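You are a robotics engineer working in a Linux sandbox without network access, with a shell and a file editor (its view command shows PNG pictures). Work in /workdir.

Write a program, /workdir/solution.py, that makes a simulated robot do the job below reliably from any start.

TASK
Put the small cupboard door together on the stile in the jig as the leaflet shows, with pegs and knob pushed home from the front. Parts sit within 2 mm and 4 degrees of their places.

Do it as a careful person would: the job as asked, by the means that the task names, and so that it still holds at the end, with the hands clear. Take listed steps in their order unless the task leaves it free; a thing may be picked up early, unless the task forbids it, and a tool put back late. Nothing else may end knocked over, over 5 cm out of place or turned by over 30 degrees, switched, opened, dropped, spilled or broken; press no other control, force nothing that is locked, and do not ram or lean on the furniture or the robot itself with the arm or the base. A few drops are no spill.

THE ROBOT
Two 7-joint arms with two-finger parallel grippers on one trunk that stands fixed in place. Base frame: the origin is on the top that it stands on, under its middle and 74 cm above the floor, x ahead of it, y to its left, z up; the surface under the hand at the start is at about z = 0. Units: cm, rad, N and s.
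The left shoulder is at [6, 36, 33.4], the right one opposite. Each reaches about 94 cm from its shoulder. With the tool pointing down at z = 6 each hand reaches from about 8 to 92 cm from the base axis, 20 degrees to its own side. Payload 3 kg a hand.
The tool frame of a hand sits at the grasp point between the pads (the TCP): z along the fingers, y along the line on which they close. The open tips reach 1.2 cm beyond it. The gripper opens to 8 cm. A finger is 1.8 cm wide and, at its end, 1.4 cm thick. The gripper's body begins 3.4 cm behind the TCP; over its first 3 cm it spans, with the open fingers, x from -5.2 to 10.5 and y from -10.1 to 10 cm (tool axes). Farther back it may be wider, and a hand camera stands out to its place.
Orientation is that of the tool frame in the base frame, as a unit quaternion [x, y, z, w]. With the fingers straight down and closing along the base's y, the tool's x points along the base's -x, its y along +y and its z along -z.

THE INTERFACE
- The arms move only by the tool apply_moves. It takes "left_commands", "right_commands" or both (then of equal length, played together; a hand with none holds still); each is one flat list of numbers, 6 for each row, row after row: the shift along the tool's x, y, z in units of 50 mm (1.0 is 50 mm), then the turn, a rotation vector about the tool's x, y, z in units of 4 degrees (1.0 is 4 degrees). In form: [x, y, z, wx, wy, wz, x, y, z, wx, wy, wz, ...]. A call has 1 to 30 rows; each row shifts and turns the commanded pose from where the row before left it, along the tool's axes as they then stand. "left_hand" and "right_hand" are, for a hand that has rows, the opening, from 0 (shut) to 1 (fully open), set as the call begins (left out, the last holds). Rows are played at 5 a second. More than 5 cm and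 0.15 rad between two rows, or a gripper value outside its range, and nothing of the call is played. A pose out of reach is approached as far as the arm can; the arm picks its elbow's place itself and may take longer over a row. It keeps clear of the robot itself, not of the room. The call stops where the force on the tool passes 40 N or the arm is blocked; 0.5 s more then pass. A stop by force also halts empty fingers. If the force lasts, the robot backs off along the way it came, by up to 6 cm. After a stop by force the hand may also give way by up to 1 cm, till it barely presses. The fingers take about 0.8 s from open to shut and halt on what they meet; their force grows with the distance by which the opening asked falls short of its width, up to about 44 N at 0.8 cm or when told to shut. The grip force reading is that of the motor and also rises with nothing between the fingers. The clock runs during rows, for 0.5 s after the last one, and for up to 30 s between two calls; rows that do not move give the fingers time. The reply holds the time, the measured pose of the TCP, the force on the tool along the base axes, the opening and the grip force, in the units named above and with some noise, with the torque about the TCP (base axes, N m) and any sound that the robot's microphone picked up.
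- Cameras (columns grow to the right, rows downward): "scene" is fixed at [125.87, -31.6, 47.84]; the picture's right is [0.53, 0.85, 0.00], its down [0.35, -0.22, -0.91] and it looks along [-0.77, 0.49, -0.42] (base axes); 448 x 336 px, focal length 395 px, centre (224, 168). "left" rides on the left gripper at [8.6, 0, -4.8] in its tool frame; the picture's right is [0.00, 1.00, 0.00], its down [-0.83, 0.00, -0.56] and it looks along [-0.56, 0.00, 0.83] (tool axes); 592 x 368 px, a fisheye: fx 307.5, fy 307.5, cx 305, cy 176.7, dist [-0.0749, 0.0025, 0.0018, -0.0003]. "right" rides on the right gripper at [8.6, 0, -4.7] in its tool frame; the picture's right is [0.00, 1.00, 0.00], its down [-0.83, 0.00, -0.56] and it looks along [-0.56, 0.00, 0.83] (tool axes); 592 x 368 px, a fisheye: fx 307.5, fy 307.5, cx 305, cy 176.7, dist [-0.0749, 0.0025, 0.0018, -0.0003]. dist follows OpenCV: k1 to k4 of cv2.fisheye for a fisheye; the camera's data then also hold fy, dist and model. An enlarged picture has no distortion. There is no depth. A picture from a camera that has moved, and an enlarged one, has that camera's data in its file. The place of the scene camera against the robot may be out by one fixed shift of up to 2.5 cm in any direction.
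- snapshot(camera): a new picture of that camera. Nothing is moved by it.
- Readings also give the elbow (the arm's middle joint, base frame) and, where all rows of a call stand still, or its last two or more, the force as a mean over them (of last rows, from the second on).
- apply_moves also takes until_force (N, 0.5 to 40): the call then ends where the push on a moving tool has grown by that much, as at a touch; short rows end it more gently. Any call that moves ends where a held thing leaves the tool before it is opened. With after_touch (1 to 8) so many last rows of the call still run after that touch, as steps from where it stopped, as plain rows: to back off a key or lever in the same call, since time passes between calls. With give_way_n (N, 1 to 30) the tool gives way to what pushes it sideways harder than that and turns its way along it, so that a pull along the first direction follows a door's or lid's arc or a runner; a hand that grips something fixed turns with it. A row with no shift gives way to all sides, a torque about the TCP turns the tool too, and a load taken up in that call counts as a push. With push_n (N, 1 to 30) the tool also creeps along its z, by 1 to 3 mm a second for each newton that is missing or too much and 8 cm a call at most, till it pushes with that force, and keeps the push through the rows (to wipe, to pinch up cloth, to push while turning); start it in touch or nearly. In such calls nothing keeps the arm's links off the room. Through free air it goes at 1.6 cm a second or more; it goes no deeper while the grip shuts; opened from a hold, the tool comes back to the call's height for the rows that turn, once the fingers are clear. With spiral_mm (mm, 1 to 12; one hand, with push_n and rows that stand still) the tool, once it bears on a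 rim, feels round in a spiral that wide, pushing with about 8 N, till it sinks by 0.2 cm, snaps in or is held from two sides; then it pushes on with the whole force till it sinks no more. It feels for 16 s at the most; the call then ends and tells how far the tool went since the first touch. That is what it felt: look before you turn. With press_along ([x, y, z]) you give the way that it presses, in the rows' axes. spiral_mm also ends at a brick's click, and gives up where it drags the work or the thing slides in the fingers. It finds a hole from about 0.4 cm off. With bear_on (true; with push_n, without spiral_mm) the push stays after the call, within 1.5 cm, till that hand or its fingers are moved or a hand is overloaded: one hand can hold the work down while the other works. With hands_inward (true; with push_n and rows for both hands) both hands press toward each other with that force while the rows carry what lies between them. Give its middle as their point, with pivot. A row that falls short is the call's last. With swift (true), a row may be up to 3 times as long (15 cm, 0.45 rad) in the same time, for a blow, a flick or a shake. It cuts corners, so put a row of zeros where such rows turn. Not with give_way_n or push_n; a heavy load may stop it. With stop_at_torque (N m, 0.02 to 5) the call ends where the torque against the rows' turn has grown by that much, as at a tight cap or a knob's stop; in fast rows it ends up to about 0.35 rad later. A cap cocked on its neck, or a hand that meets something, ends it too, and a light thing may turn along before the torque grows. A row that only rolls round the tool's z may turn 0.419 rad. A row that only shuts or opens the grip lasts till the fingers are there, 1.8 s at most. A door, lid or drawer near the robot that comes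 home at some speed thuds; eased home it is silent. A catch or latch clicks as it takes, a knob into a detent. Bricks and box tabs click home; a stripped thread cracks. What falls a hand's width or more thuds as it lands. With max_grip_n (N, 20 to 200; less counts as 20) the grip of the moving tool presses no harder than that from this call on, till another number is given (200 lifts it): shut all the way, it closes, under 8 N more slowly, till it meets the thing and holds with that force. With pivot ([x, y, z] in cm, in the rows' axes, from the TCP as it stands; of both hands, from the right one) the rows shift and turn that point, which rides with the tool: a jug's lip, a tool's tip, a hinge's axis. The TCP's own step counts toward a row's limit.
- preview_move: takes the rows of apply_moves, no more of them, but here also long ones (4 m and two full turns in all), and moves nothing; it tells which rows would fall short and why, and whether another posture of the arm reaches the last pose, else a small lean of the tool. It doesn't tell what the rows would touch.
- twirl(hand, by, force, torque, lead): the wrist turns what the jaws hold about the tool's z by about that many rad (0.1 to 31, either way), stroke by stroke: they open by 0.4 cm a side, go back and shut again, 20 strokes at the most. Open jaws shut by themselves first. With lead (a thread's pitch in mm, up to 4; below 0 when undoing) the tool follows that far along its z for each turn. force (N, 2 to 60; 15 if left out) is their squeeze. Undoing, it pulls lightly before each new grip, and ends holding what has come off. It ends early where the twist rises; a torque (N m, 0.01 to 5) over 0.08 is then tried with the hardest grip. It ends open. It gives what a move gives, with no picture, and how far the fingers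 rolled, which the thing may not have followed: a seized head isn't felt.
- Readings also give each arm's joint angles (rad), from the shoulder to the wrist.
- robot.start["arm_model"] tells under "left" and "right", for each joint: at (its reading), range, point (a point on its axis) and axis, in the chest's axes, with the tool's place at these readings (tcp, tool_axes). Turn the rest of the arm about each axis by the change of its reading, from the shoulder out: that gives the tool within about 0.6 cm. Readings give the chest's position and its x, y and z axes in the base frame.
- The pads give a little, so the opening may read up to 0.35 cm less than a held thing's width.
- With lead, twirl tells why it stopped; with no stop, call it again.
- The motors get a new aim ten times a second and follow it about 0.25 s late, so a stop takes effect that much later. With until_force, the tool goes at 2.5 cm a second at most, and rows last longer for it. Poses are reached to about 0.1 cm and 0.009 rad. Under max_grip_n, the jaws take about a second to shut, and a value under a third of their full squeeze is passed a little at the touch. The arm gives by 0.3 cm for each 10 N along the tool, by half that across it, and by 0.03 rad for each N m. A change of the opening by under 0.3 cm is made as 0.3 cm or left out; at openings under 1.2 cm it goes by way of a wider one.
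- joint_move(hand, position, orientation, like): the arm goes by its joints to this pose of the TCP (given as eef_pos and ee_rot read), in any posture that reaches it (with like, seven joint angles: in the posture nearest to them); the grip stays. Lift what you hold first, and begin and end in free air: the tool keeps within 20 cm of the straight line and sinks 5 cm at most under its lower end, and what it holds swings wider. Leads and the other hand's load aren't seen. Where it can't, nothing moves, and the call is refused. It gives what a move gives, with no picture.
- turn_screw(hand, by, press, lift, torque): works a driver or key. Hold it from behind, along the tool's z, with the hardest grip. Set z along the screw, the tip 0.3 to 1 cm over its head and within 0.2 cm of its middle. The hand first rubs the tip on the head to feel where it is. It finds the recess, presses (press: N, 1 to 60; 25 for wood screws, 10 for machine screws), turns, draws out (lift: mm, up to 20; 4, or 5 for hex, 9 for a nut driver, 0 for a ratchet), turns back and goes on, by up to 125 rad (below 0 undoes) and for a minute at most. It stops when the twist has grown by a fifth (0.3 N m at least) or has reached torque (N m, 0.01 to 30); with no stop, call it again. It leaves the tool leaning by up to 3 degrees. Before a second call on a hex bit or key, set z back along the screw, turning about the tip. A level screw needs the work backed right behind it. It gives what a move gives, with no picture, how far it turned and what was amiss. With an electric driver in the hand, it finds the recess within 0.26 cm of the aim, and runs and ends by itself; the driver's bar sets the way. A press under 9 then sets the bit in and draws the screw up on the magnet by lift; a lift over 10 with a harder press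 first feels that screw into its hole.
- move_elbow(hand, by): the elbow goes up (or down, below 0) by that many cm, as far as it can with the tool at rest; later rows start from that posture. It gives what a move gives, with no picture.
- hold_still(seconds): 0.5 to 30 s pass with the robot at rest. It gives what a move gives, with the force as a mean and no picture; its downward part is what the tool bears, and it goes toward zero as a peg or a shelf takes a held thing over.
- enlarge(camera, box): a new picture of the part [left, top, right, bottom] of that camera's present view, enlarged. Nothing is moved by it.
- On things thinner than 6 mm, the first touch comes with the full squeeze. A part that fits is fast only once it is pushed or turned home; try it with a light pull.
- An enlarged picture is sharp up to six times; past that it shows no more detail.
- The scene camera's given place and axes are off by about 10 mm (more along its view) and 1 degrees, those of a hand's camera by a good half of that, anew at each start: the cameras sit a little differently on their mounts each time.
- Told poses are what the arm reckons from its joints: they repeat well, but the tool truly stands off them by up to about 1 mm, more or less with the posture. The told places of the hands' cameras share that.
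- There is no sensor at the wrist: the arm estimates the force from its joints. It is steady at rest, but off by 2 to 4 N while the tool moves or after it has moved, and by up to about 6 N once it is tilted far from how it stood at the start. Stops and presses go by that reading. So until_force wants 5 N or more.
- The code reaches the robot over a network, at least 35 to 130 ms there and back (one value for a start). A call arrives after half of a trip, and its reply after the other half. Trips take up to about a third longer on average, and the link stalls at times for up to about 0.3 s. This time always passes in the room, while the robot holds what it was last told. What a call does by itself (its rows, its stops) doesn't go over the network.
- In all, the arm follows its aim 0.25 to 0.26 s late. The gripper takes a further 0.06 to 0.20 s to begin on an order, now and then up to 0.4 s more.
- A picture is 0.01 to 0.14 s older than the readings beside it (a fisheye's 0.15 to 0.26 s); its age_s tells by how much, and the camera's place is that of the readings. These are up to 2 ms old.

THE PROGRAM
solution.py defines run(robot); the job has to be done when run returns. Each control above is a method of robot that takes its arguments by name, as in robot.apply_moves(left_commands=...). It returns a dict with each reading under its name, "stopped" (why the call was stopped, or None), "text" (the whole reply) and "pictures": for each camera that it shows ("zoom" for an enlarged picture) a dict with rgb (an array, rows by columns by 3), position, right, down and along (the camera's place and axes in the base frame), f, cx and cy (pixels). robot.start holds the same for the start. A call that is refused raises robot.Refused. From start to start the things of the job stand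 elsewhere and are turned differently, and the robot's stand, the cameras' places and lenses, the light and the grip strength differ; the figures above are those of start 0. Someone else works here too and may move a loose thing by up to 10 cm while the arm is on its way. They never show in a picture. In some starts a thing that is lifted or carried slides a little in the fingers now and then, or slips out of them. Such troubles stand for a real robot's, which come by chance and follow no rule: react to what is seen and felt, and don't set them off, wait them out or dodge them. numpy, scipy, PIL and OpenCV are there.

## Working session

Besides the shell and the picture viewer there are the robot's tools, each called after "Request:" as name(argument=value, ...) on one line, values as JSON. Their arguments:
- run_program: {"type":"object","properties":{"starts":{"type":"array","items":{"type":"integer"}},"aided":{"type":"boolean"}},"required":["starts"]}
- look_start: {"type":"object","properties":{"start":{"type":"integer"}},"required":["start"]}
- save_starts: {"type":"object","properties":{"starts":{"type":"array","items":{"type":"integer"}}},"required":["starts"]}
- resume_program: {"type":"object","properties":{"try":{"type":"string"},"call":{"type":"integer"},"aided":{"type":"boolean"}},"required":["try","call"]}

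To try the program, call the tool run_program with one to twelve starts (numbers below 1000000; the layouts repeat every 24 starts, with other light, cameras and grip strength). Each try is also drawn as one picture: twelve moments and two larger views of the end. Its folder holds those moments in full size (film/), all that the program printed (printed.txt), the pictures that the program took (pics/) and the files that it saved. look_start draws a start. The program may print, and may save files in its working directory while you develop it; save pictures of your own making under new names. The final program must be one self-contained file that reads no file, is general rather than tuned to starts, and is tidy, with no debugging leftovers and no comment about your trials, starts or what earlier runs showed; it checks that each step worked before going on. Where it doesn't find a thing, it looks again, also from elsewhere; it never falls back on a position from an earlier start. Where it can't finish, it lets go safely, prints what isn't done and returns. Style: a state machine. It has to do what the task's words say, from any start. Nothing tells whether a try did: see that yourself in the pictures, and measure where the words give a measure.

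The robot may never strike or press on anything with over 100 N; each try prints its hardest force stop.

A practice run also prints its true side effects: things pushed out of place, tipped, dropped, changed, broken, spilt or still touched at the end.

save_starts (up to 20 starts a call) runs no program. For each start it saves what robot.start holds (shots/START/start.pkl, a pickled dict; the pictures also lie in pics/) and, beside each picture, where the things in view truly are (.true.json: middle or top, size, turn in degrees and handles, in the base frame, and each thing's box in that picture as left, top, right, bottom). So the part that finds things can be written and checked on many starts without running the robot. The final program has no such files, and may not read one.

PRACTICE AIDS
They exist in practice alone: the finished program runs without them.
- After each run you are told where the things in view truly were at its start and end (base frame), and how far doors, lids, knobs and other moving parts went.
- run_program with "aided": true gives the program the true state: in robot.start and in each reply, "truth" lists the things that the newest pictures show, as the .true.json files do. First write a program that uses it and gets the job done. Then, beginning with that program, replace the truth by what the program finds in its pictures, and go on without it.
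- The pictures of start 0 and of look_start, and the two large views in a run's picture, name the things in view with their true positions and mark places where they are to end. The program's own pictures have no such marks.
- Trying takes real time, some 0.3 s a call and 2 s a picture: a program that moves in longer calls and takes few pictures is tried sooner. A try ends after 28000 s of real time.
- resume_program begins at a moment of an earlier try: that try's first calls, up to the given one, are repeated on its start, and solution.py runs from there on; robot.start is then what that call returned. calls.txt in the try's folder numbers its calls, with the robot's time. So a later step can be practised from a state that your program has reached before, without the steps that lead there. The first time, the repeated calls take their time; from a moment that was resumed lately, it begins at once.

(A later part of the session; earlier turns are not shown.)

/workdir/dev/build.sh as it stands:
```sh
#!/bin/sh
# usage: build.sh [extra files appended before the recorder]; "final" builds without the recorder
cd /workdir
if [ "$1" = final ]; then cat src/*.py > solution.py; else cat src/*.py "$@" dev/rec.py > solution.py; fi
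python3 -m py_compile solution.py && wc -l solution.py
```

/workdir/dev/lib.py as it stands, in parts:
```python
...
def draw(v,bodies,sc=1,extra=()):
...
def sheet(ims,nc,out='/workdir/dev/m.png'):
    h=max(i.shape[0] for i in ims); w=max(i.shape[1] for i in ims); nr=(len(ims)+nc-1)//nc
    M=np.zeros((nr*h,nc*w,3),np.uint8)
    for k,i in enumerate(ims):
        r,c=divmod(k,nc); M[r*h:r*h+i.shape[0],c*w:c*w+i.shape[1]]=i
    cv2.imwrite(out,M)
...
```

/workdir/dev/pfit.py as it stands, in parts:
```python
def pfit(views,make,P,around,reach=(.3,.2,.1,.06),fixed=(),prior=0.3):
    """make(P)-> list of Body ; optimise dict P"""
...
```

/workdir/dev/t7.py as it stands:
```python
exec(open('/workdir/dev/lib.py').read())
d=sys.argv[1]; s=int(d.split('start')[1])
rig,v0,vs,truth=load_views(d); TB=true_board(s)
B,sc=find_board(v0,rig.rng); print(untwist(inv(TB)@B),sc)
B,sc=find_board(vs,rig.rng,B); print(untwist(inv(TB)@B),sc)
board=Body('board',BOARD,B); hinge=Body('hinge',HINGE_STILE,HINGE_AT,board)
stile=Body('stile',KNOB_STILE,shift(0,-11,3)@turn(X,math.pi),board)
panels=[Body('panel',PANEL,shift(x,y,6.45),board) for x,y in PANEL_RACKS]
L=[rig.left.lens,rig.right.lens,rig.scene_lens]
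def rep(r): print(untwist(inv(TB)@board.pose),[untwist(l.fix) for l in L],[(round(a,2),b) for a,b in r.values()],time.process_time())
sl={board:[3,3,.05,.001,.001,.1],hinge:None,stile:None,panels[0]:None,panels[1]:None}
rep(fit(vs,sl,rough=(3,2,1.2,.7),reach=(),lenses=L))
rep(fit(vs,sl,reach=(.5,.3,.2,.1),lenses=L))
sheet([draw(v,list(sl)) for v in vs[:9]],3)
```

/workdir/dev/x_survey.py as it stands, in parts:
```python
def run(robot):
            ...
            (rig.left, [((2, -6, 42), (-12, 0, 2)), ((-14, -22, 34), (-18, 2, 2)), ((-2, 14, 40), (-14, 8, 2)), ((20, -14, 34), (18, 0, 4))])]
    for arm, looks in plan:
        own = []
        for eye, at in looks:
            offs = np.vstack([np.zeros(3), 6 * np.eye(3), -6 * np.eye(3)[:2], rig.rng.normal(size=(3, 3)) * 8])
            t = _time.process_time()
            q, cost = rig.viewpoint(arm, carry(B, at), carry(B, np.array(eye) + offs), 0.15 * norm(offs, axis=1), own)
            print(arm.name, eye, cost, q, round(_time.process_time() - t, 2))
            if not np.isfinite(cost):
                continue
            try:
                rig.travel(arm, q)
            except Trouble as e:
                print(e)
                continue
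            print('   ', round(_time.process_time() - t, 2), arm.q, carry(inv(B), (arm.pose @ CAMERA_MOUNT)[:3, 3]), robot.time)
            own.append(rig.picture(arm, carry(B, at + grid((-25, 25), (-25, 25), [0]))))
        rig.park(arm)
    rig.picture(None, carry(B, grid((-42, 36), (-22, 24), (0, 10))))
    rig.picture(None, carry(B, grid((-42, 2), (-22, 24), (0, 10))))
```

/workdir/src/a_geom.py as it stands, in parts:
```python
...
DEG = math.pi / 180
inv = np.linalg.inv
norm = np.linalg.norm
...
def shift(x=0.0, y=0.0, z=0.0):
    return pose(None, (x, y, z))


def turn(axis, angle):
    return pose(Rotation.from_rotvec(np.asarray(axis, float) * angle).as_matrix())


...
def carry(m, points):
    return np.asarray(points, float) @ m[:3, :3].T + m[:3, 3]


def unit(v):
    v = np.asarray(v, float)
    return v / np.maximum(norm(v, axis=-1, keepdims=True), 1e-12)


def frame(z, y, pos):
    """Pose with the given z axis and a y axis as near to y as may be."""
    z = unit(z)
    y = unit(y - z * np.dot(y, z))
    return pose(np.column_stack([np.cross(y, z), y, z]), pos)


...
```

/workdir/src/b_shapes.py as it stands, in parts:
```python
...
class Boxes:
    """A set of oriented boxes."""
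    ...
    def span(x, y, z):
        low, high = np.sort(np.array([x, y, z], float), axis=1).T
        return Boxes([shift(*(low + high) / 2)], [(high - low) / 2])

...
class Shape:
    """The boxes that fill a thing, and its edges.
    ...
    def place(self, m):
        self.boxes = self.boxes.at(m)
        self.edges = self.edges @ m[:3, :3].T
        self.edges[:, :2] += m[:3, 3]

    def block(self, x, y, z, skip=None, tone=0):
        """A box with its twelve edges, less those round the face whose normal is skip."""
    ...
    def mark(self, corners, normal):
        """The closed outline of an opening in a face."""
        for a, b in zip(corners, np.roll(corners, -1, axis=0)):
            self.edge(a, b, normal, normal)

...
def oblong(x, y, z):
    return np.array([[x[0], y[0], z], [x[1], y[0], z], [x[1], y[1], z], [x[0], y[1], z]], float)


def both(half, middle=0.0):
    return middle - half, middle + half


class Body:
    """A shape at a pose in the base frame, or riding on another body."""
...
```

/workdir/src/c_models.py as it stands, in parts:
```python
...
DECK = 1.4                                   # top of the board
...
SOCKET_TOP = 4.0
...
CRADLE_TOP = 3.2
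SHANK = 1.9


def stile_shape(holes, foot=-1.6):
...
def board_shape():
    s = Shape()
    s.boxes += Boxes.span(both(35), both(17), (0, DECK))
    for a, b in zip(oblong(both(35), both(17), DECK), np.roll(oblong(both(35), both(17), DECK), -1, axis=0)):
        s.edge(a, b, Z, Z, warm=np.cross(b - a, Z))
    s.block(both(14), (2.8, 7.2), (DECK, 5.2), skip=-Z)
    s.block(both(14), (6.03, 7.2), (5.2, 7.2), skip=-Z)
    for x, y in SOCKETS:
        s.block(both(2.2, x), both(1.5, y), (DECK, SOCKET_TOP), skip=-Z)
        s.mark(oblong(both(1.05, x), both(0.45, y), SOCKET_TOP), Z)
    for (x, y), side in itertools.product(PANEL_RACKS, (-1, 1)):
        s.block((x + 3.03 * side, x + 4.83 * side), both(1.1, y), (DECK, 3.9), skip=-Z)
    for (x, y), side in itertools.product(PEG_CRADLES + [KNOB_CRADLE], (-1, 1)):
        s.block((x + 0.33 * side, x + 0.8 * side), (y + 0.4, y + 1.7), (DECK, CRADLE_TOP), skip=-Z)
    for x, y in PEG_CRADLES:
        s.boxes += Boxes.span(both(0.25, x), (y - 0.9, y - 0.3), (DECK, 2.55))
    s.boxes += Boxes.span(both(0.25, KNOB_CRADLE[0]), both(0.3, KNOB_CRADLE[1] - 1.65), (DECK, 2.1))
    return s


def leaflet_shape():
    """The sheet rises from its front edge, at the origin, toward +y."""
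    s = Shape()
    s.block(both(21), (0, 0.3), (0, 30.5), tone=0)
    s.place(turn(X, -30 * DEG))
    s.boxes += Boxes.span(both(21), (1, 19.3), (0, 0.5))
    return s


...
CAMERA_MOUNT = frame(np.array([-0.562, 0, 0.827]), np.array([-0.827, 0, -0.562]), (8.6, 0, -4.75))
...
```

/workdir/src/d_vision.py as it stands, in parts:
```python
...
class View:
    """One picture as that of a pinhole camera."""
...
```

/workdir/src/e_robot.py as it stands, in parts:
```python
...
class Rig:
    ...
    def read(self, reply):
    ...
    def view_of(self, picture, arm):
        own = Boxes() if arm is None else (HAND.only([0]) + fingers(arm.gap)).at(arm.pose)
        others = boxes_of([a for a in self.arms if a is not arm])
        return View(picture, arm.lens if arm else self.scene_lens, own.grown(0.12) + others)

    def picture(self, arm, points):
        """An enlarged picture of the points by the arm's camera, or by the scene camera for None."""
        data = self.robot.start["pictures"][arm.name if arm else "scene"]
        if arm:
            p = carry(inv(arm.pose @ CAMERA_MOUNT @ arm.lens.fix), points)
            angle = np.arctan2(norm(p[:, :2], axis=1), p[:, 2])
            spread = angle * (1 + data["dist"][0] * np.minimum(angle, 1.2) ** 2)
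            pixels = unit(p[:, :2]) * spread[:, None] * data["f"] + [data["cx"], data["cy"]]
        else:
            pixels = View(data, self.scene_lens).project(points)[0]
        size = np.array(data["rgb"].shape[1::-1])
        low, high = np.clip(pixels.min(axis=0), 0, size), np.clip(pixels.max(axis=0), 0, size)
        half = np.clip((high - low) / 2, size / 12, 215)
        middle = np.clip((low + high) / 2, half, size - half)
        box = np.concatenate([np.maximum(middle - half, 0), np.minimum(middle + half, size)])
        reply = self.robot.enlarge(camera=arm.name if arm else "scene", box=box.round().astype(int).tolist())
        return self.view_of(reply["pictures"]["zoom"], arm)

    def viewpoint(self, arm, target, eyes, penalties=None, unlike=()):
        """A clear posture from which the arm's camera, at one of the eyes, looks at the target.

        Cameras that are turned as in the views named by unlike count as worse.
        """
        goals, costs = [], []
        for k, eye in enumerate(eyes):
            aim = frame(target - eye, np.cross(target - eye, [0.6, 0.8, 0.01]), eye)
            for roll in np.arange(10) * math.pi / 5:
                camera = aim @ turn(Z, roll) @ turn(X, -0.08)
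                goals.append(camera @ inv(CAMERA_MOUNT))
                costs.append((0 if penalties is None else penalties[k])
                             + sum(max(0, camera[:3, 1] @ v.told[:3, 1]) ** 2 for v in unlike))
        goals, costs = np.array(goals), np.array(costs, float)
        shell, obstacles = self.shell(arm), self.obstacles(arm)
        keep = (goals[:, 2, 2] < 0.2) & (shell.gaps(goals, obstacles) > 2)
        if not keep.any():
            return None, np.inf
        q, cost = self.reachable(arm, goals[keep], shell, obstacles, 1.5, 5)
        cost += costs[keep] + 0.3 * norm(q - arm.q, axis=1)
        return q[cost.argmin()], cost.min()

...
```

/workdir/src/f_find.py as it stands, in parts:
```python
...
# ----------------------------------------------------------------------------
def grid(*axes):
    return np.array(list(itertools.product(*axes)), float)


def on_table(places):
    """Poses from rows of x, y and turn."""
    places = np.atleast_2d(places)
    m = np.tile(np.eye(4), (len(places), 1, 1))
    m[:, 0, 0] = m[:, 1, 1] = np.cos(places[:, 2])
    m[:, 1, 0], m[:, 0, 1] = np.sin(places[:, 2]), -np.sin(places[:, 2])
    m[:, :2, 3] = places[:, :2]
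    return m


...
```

View /workdir/dev/m.png

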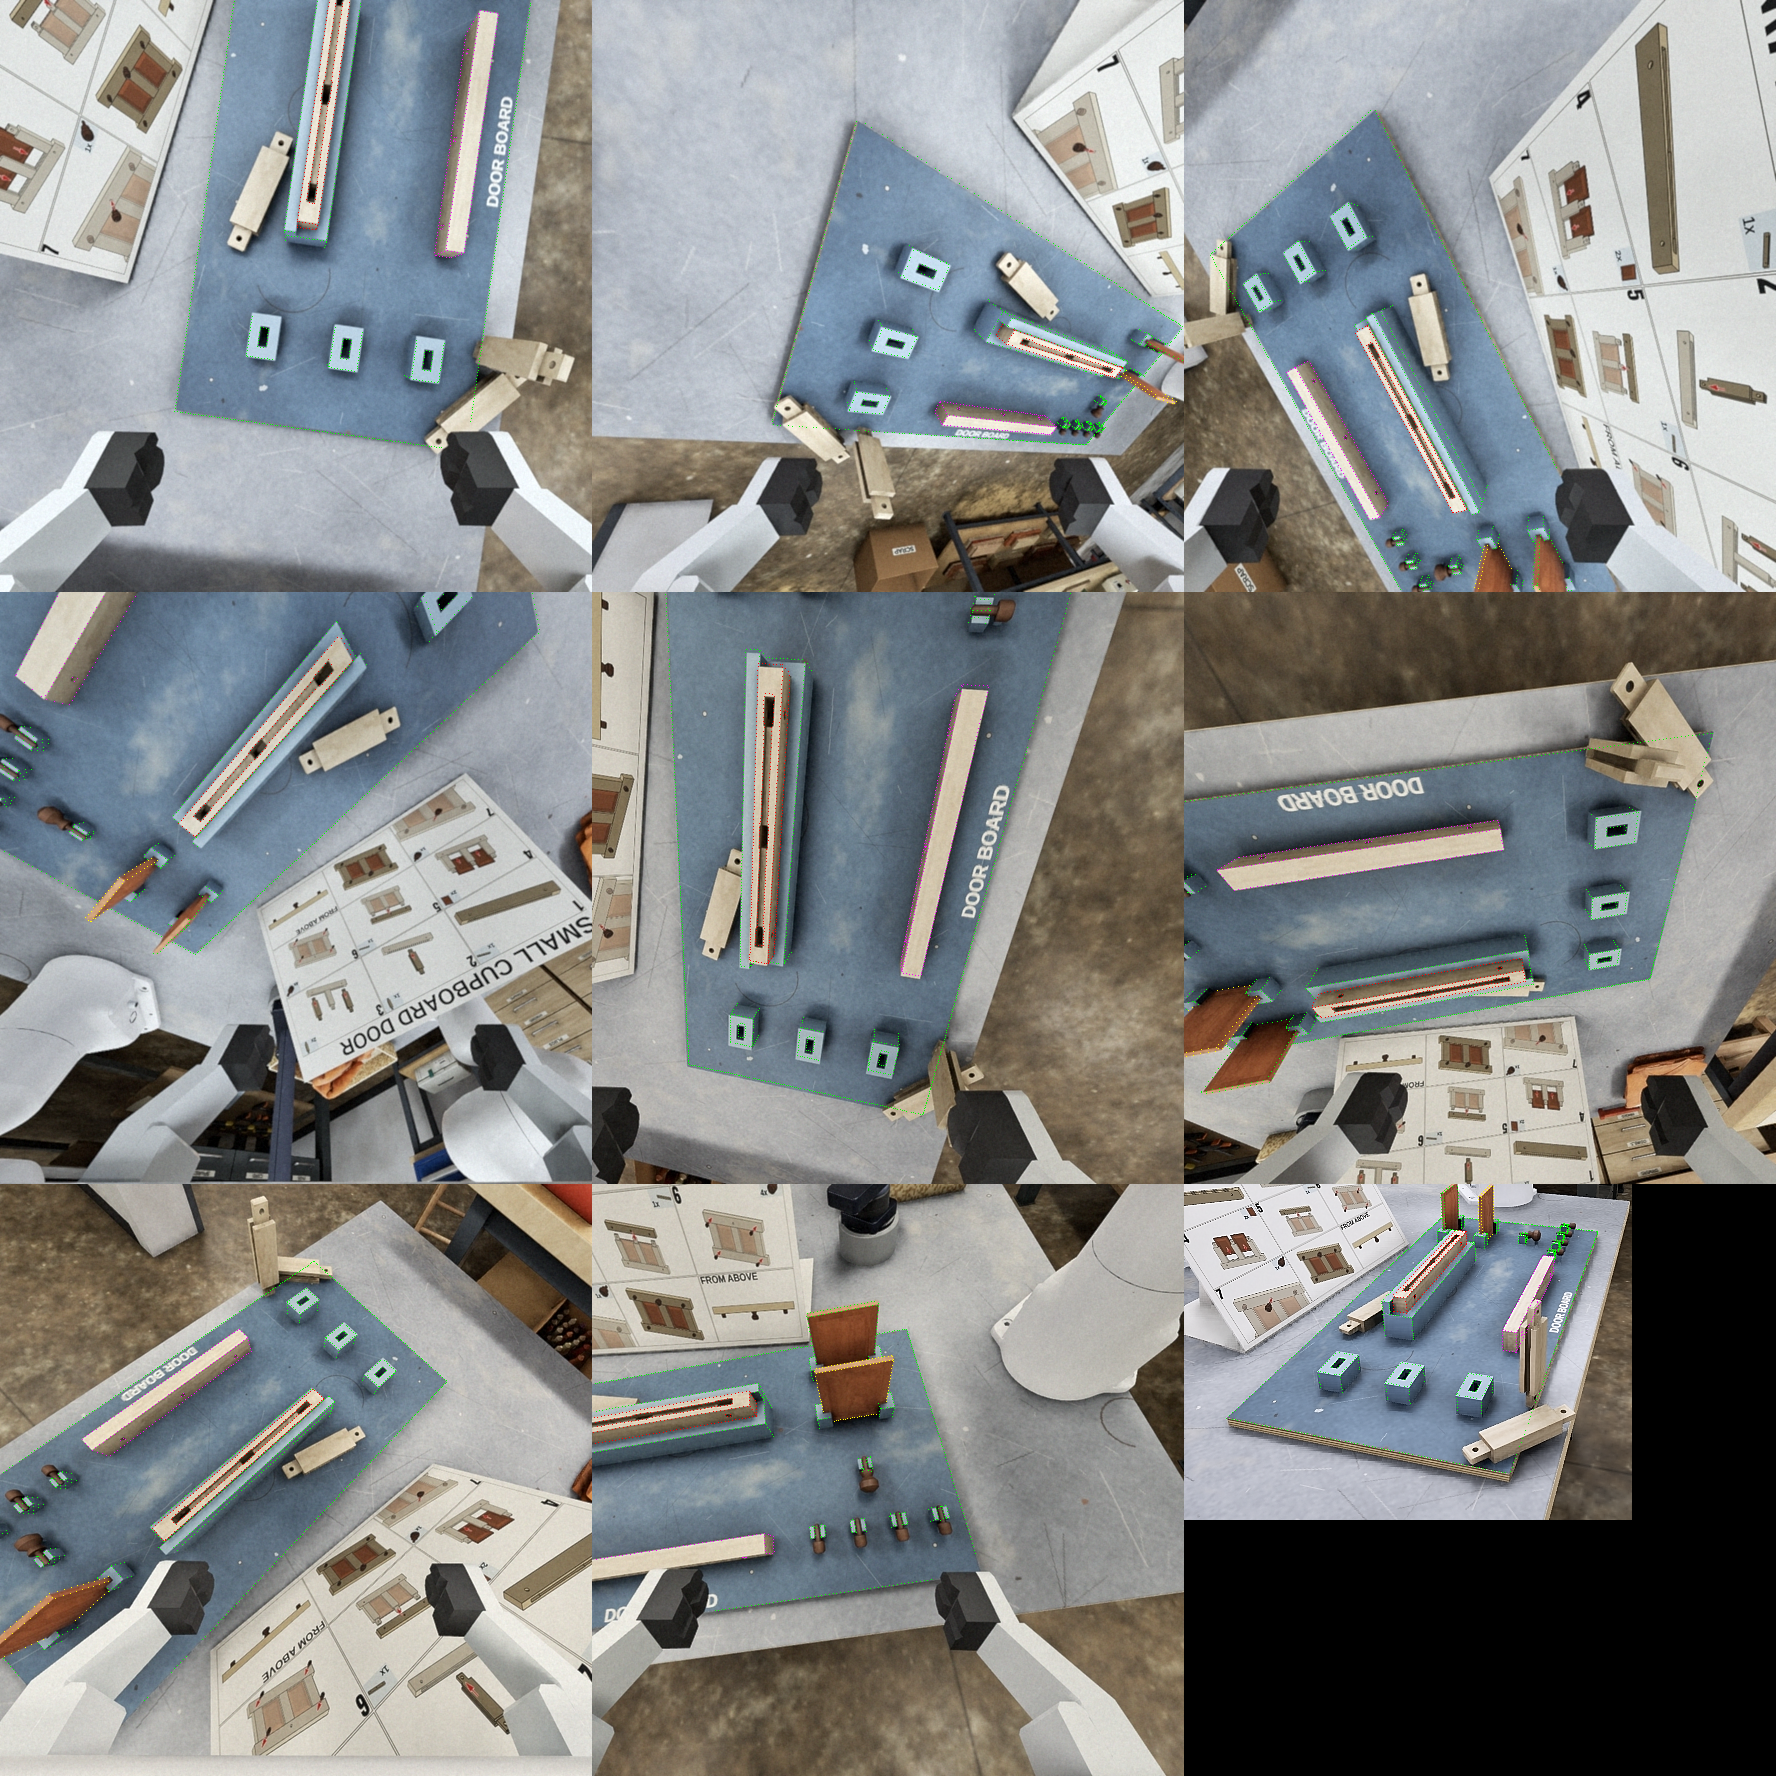

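```bash
cd /workdir; cat > dev/t8.py <<'E'
exec(open('/workdir/dev/t7.py').read().split('sheet(')[0]); exec(open('/workdir/dev/pfit.py').read())
def mk(P):
    s=Shape()
    for k in range(3):
        x,y=P['x'],P['y%d'%k]
        s.block(both(P['a'], x), both(P['b'], y), (DECK, P['top']), skip=-Z)
        s.mark(oblong(both(P['c'], x), both(P['d'], y), P['top']), Z)
    return [Body('h',s,board.pose)]
P=pfit(vs[:8],mk,dict(x=-25,y0=-10,y1=-1,y2=8,a=2.2,b=1.5,c=1.05,d=.45,top=4),[hinge,stile],reach=(.5,.4,.3,.2,.1))
lf=[t for t in truth if 'leaflet' in t['name']]; print(lf)
LP=shift(*lf[0]['centre'][:2],0)@turn(Z,lf[0]['yaw']*DEG)
def mk(P):
    s=Shape(); s.mark(oblong(both(P['w'],P['x']),(0,P['L']),0),Z); s.place(shift(0,P['y'],P['z'])@turn(Z,P['yaw']/20)@turn(X,P['a']/30))
    return [Body('l',s,LP)]
P=dict(w=21,x=0,L=29.7,y=-9.65,z=0.3,a=60*DEG*30,yaw=0)
P=pfit(vs,mk,P,list(sl),reach=(2,1.5,1,.7,.5,.3,.2),prior=2); print(P['a']/30/DEG)
sheet([draw(v,mk(P)) for v in vs[:9]],3)
E
python3 dev/t8.py runs/009_start0 | tail -4
```

```text
x=-24.967(0.011) y0=-10.006(0.011) y1=-1.000(0.011) y2=7.982(0.011) a=2.385(0.012) b=1.620(0.007) c=1.061(0.022) d=0.440(0.012) top=3.955(0.014) inl 0.81
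[{'name': 'cupboard door leaflet', 'centre': [27.8, -17.7, 13.3], 'size': [42.0, 19.3, 26.5], 'yaw': 127.0, 'tilt': 0, 'foot_top_z': [0.0, 26.5]}]
w=21.039(0.011) x=0.046(0.012) L=29.627(0.025) y=-9.649(0.007) z=0.157(0.015) a=31.723(0.039) yaw=-0.162(0.010) inl 0.85
60.58560615726169
```

View /workdir/dev/m.png

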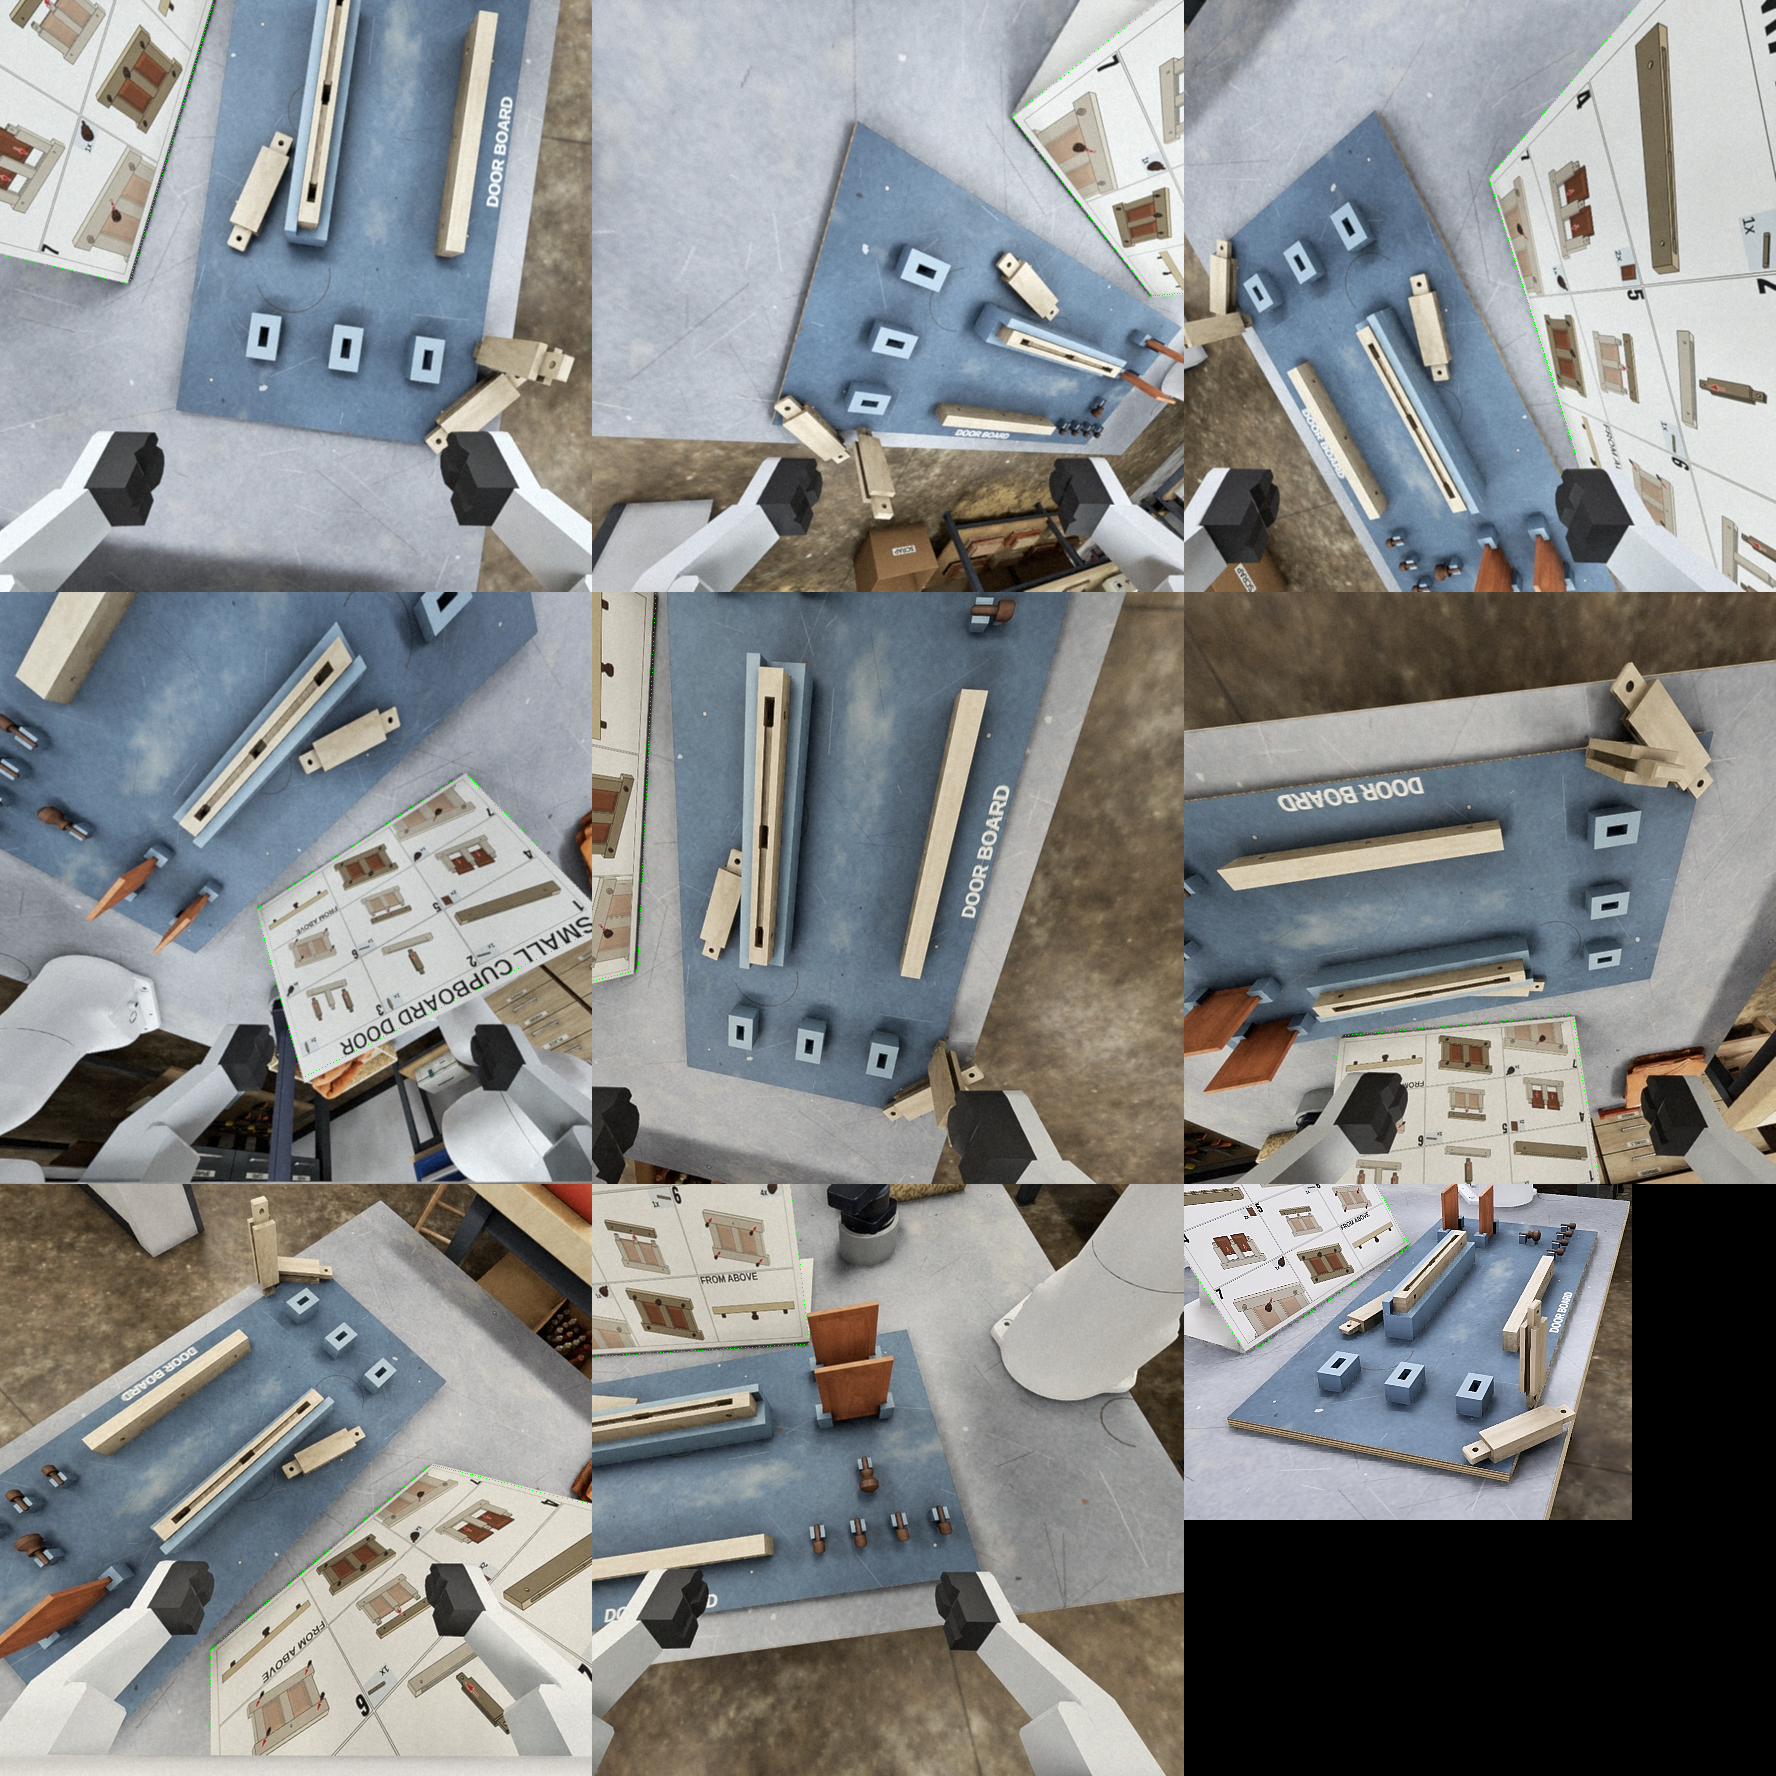

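```bash
cd /workdir; python3 - <<'E'
import re
p='src/c_models.py'; s=open(p).read()
s=s.replace("s.block(both(2.2, x), both(1.5, y), (DECK, SOCKET_TOP), skip=-Z)\n        s.mark(oblong(both(1.05, x), both(0.45, y), SOCKET_TOP), Z)","s.block(both(2.4, x), both(1.6, y), (DECK, SOCKET_TOP), skip=-Z)\n        s.mark(oblong(both(1.05, x), both(0.44, y), SOCKET_TOP), Z)")
s=s.replace('''    s.block(both(21), (0, 0.3), (0, 30.5), tone=0)
    s.place(turn(X, -30 * DEG))
    s.boxes += Boxes.span(both(21), (1, 19.3), (0, 0.5))
''','''    s.mark(oblong(both(21), (0, 29.7), 0), Z)
    s.boxes += Boxes.span(both(21), (0, 30.3), (-0.5, 0))
    s.place(LEAFLET_SLOPE)
    for y in (3, 7, 11, 15):
        s.boxes += Boxes.span(both(21), (y, 19.3), (0, 1.7 * y))
''')
s=s.replace("SHANK = 1.9\n","SHANK = 1.9\nLEAFLET_SLOPE = shift(0, 0, 0.15) @ turn(X, 60.5 * DEG)\n")
open(p,'w').write(s)
p='src/e_robot.py'; s=open(p).read()
a=s.index("    def picture(self"); b=s.index("    def viewpoint(self")
s=s[:a]+'''    def picture(self, arm, points):
        """An enlarged picture of the points by the arm's camera, or by the scene camera for None."""
        name = arm.name if arm else "scene"
        data = self.robot.start["pictures"][name]
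        camera = arm.pose @ CAMERA_MOUNT @ arm.lens.fix if arm else View(data, self.scene_lens).pose
        p = carry(inv(camera), points)
        corners = np.clip(p[:, :2] / np.maximum(p[:, 2:], 0.5), -0.95, 0.95)
        corners = grid(*np.transpose([corners.min(axis=0), corners.max(axis=0)]))
        if arm:
            angle = np.arctan(norm(corners, axis=1))[:, None]
            corners = unit(corners) * angle * (1 + data["dist"][0] * angle ** 2)
        size = np.array(data["rgb"].shape[1::-1])
        pixels = corners * data["f"] + [data["cx"], data["cy"]]
        low, high = np.clip(pixels.min(axis=0), 0, size), np.clip(pixels.max(axis=0), 0, size)
        half = np.clip((high - low) / 2, size / 12, 190)
        middle = np.clip((low + high) / 2, np.minimum(half, size / 2), np.maximum(size - half, size / 2))
        box = np.concatenate([np.maximum(middle - half, 0), np.minimum(middle + half, size)])
        return self.view_of(self.robot.enlarge(camera=name, box=box.round().astype(int).tolist())["pictures"]["zoom"], arm)

'''+s[b:]
open(p,'w').write(s)
p='src/f_find.py'; s=open(p).read()
g=s[s.index("def grid("):s.index("def on_table(")]
s=s.replace(g,'')
open(p,'w').write(s)
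p='src/a_geom.py'; s=open(p).read()
s=s.replace("def frame(z, y, pos):",g+"def frame(z, y, pos):")
open(p,'w').write(s)
p='dev/x_survey.py'; s=open(p).read()
s=re.sub(r"\n *print\((arm.name|'   '|\"board\").*","",s)
s=s.replace("own.append(rig.picture(arm, carry(B, at + grid((-25, 25), (-25, 25), [0]))))","own.append(rig.picture(arm, carry(arm.pose @ CAMERA_MOUNT, grid((-7.2, 7.2), (-7.8, 5.5), [10]))))")
s=s.replace("            if not np.isfinite(cost):\n","            if not np.isfinite(cost):\n                print('no view', eye)\n")
open(p,'w').write(s)
E
dev/build.sh dev/x_survey.py
```

```text
1059 solution.py
```

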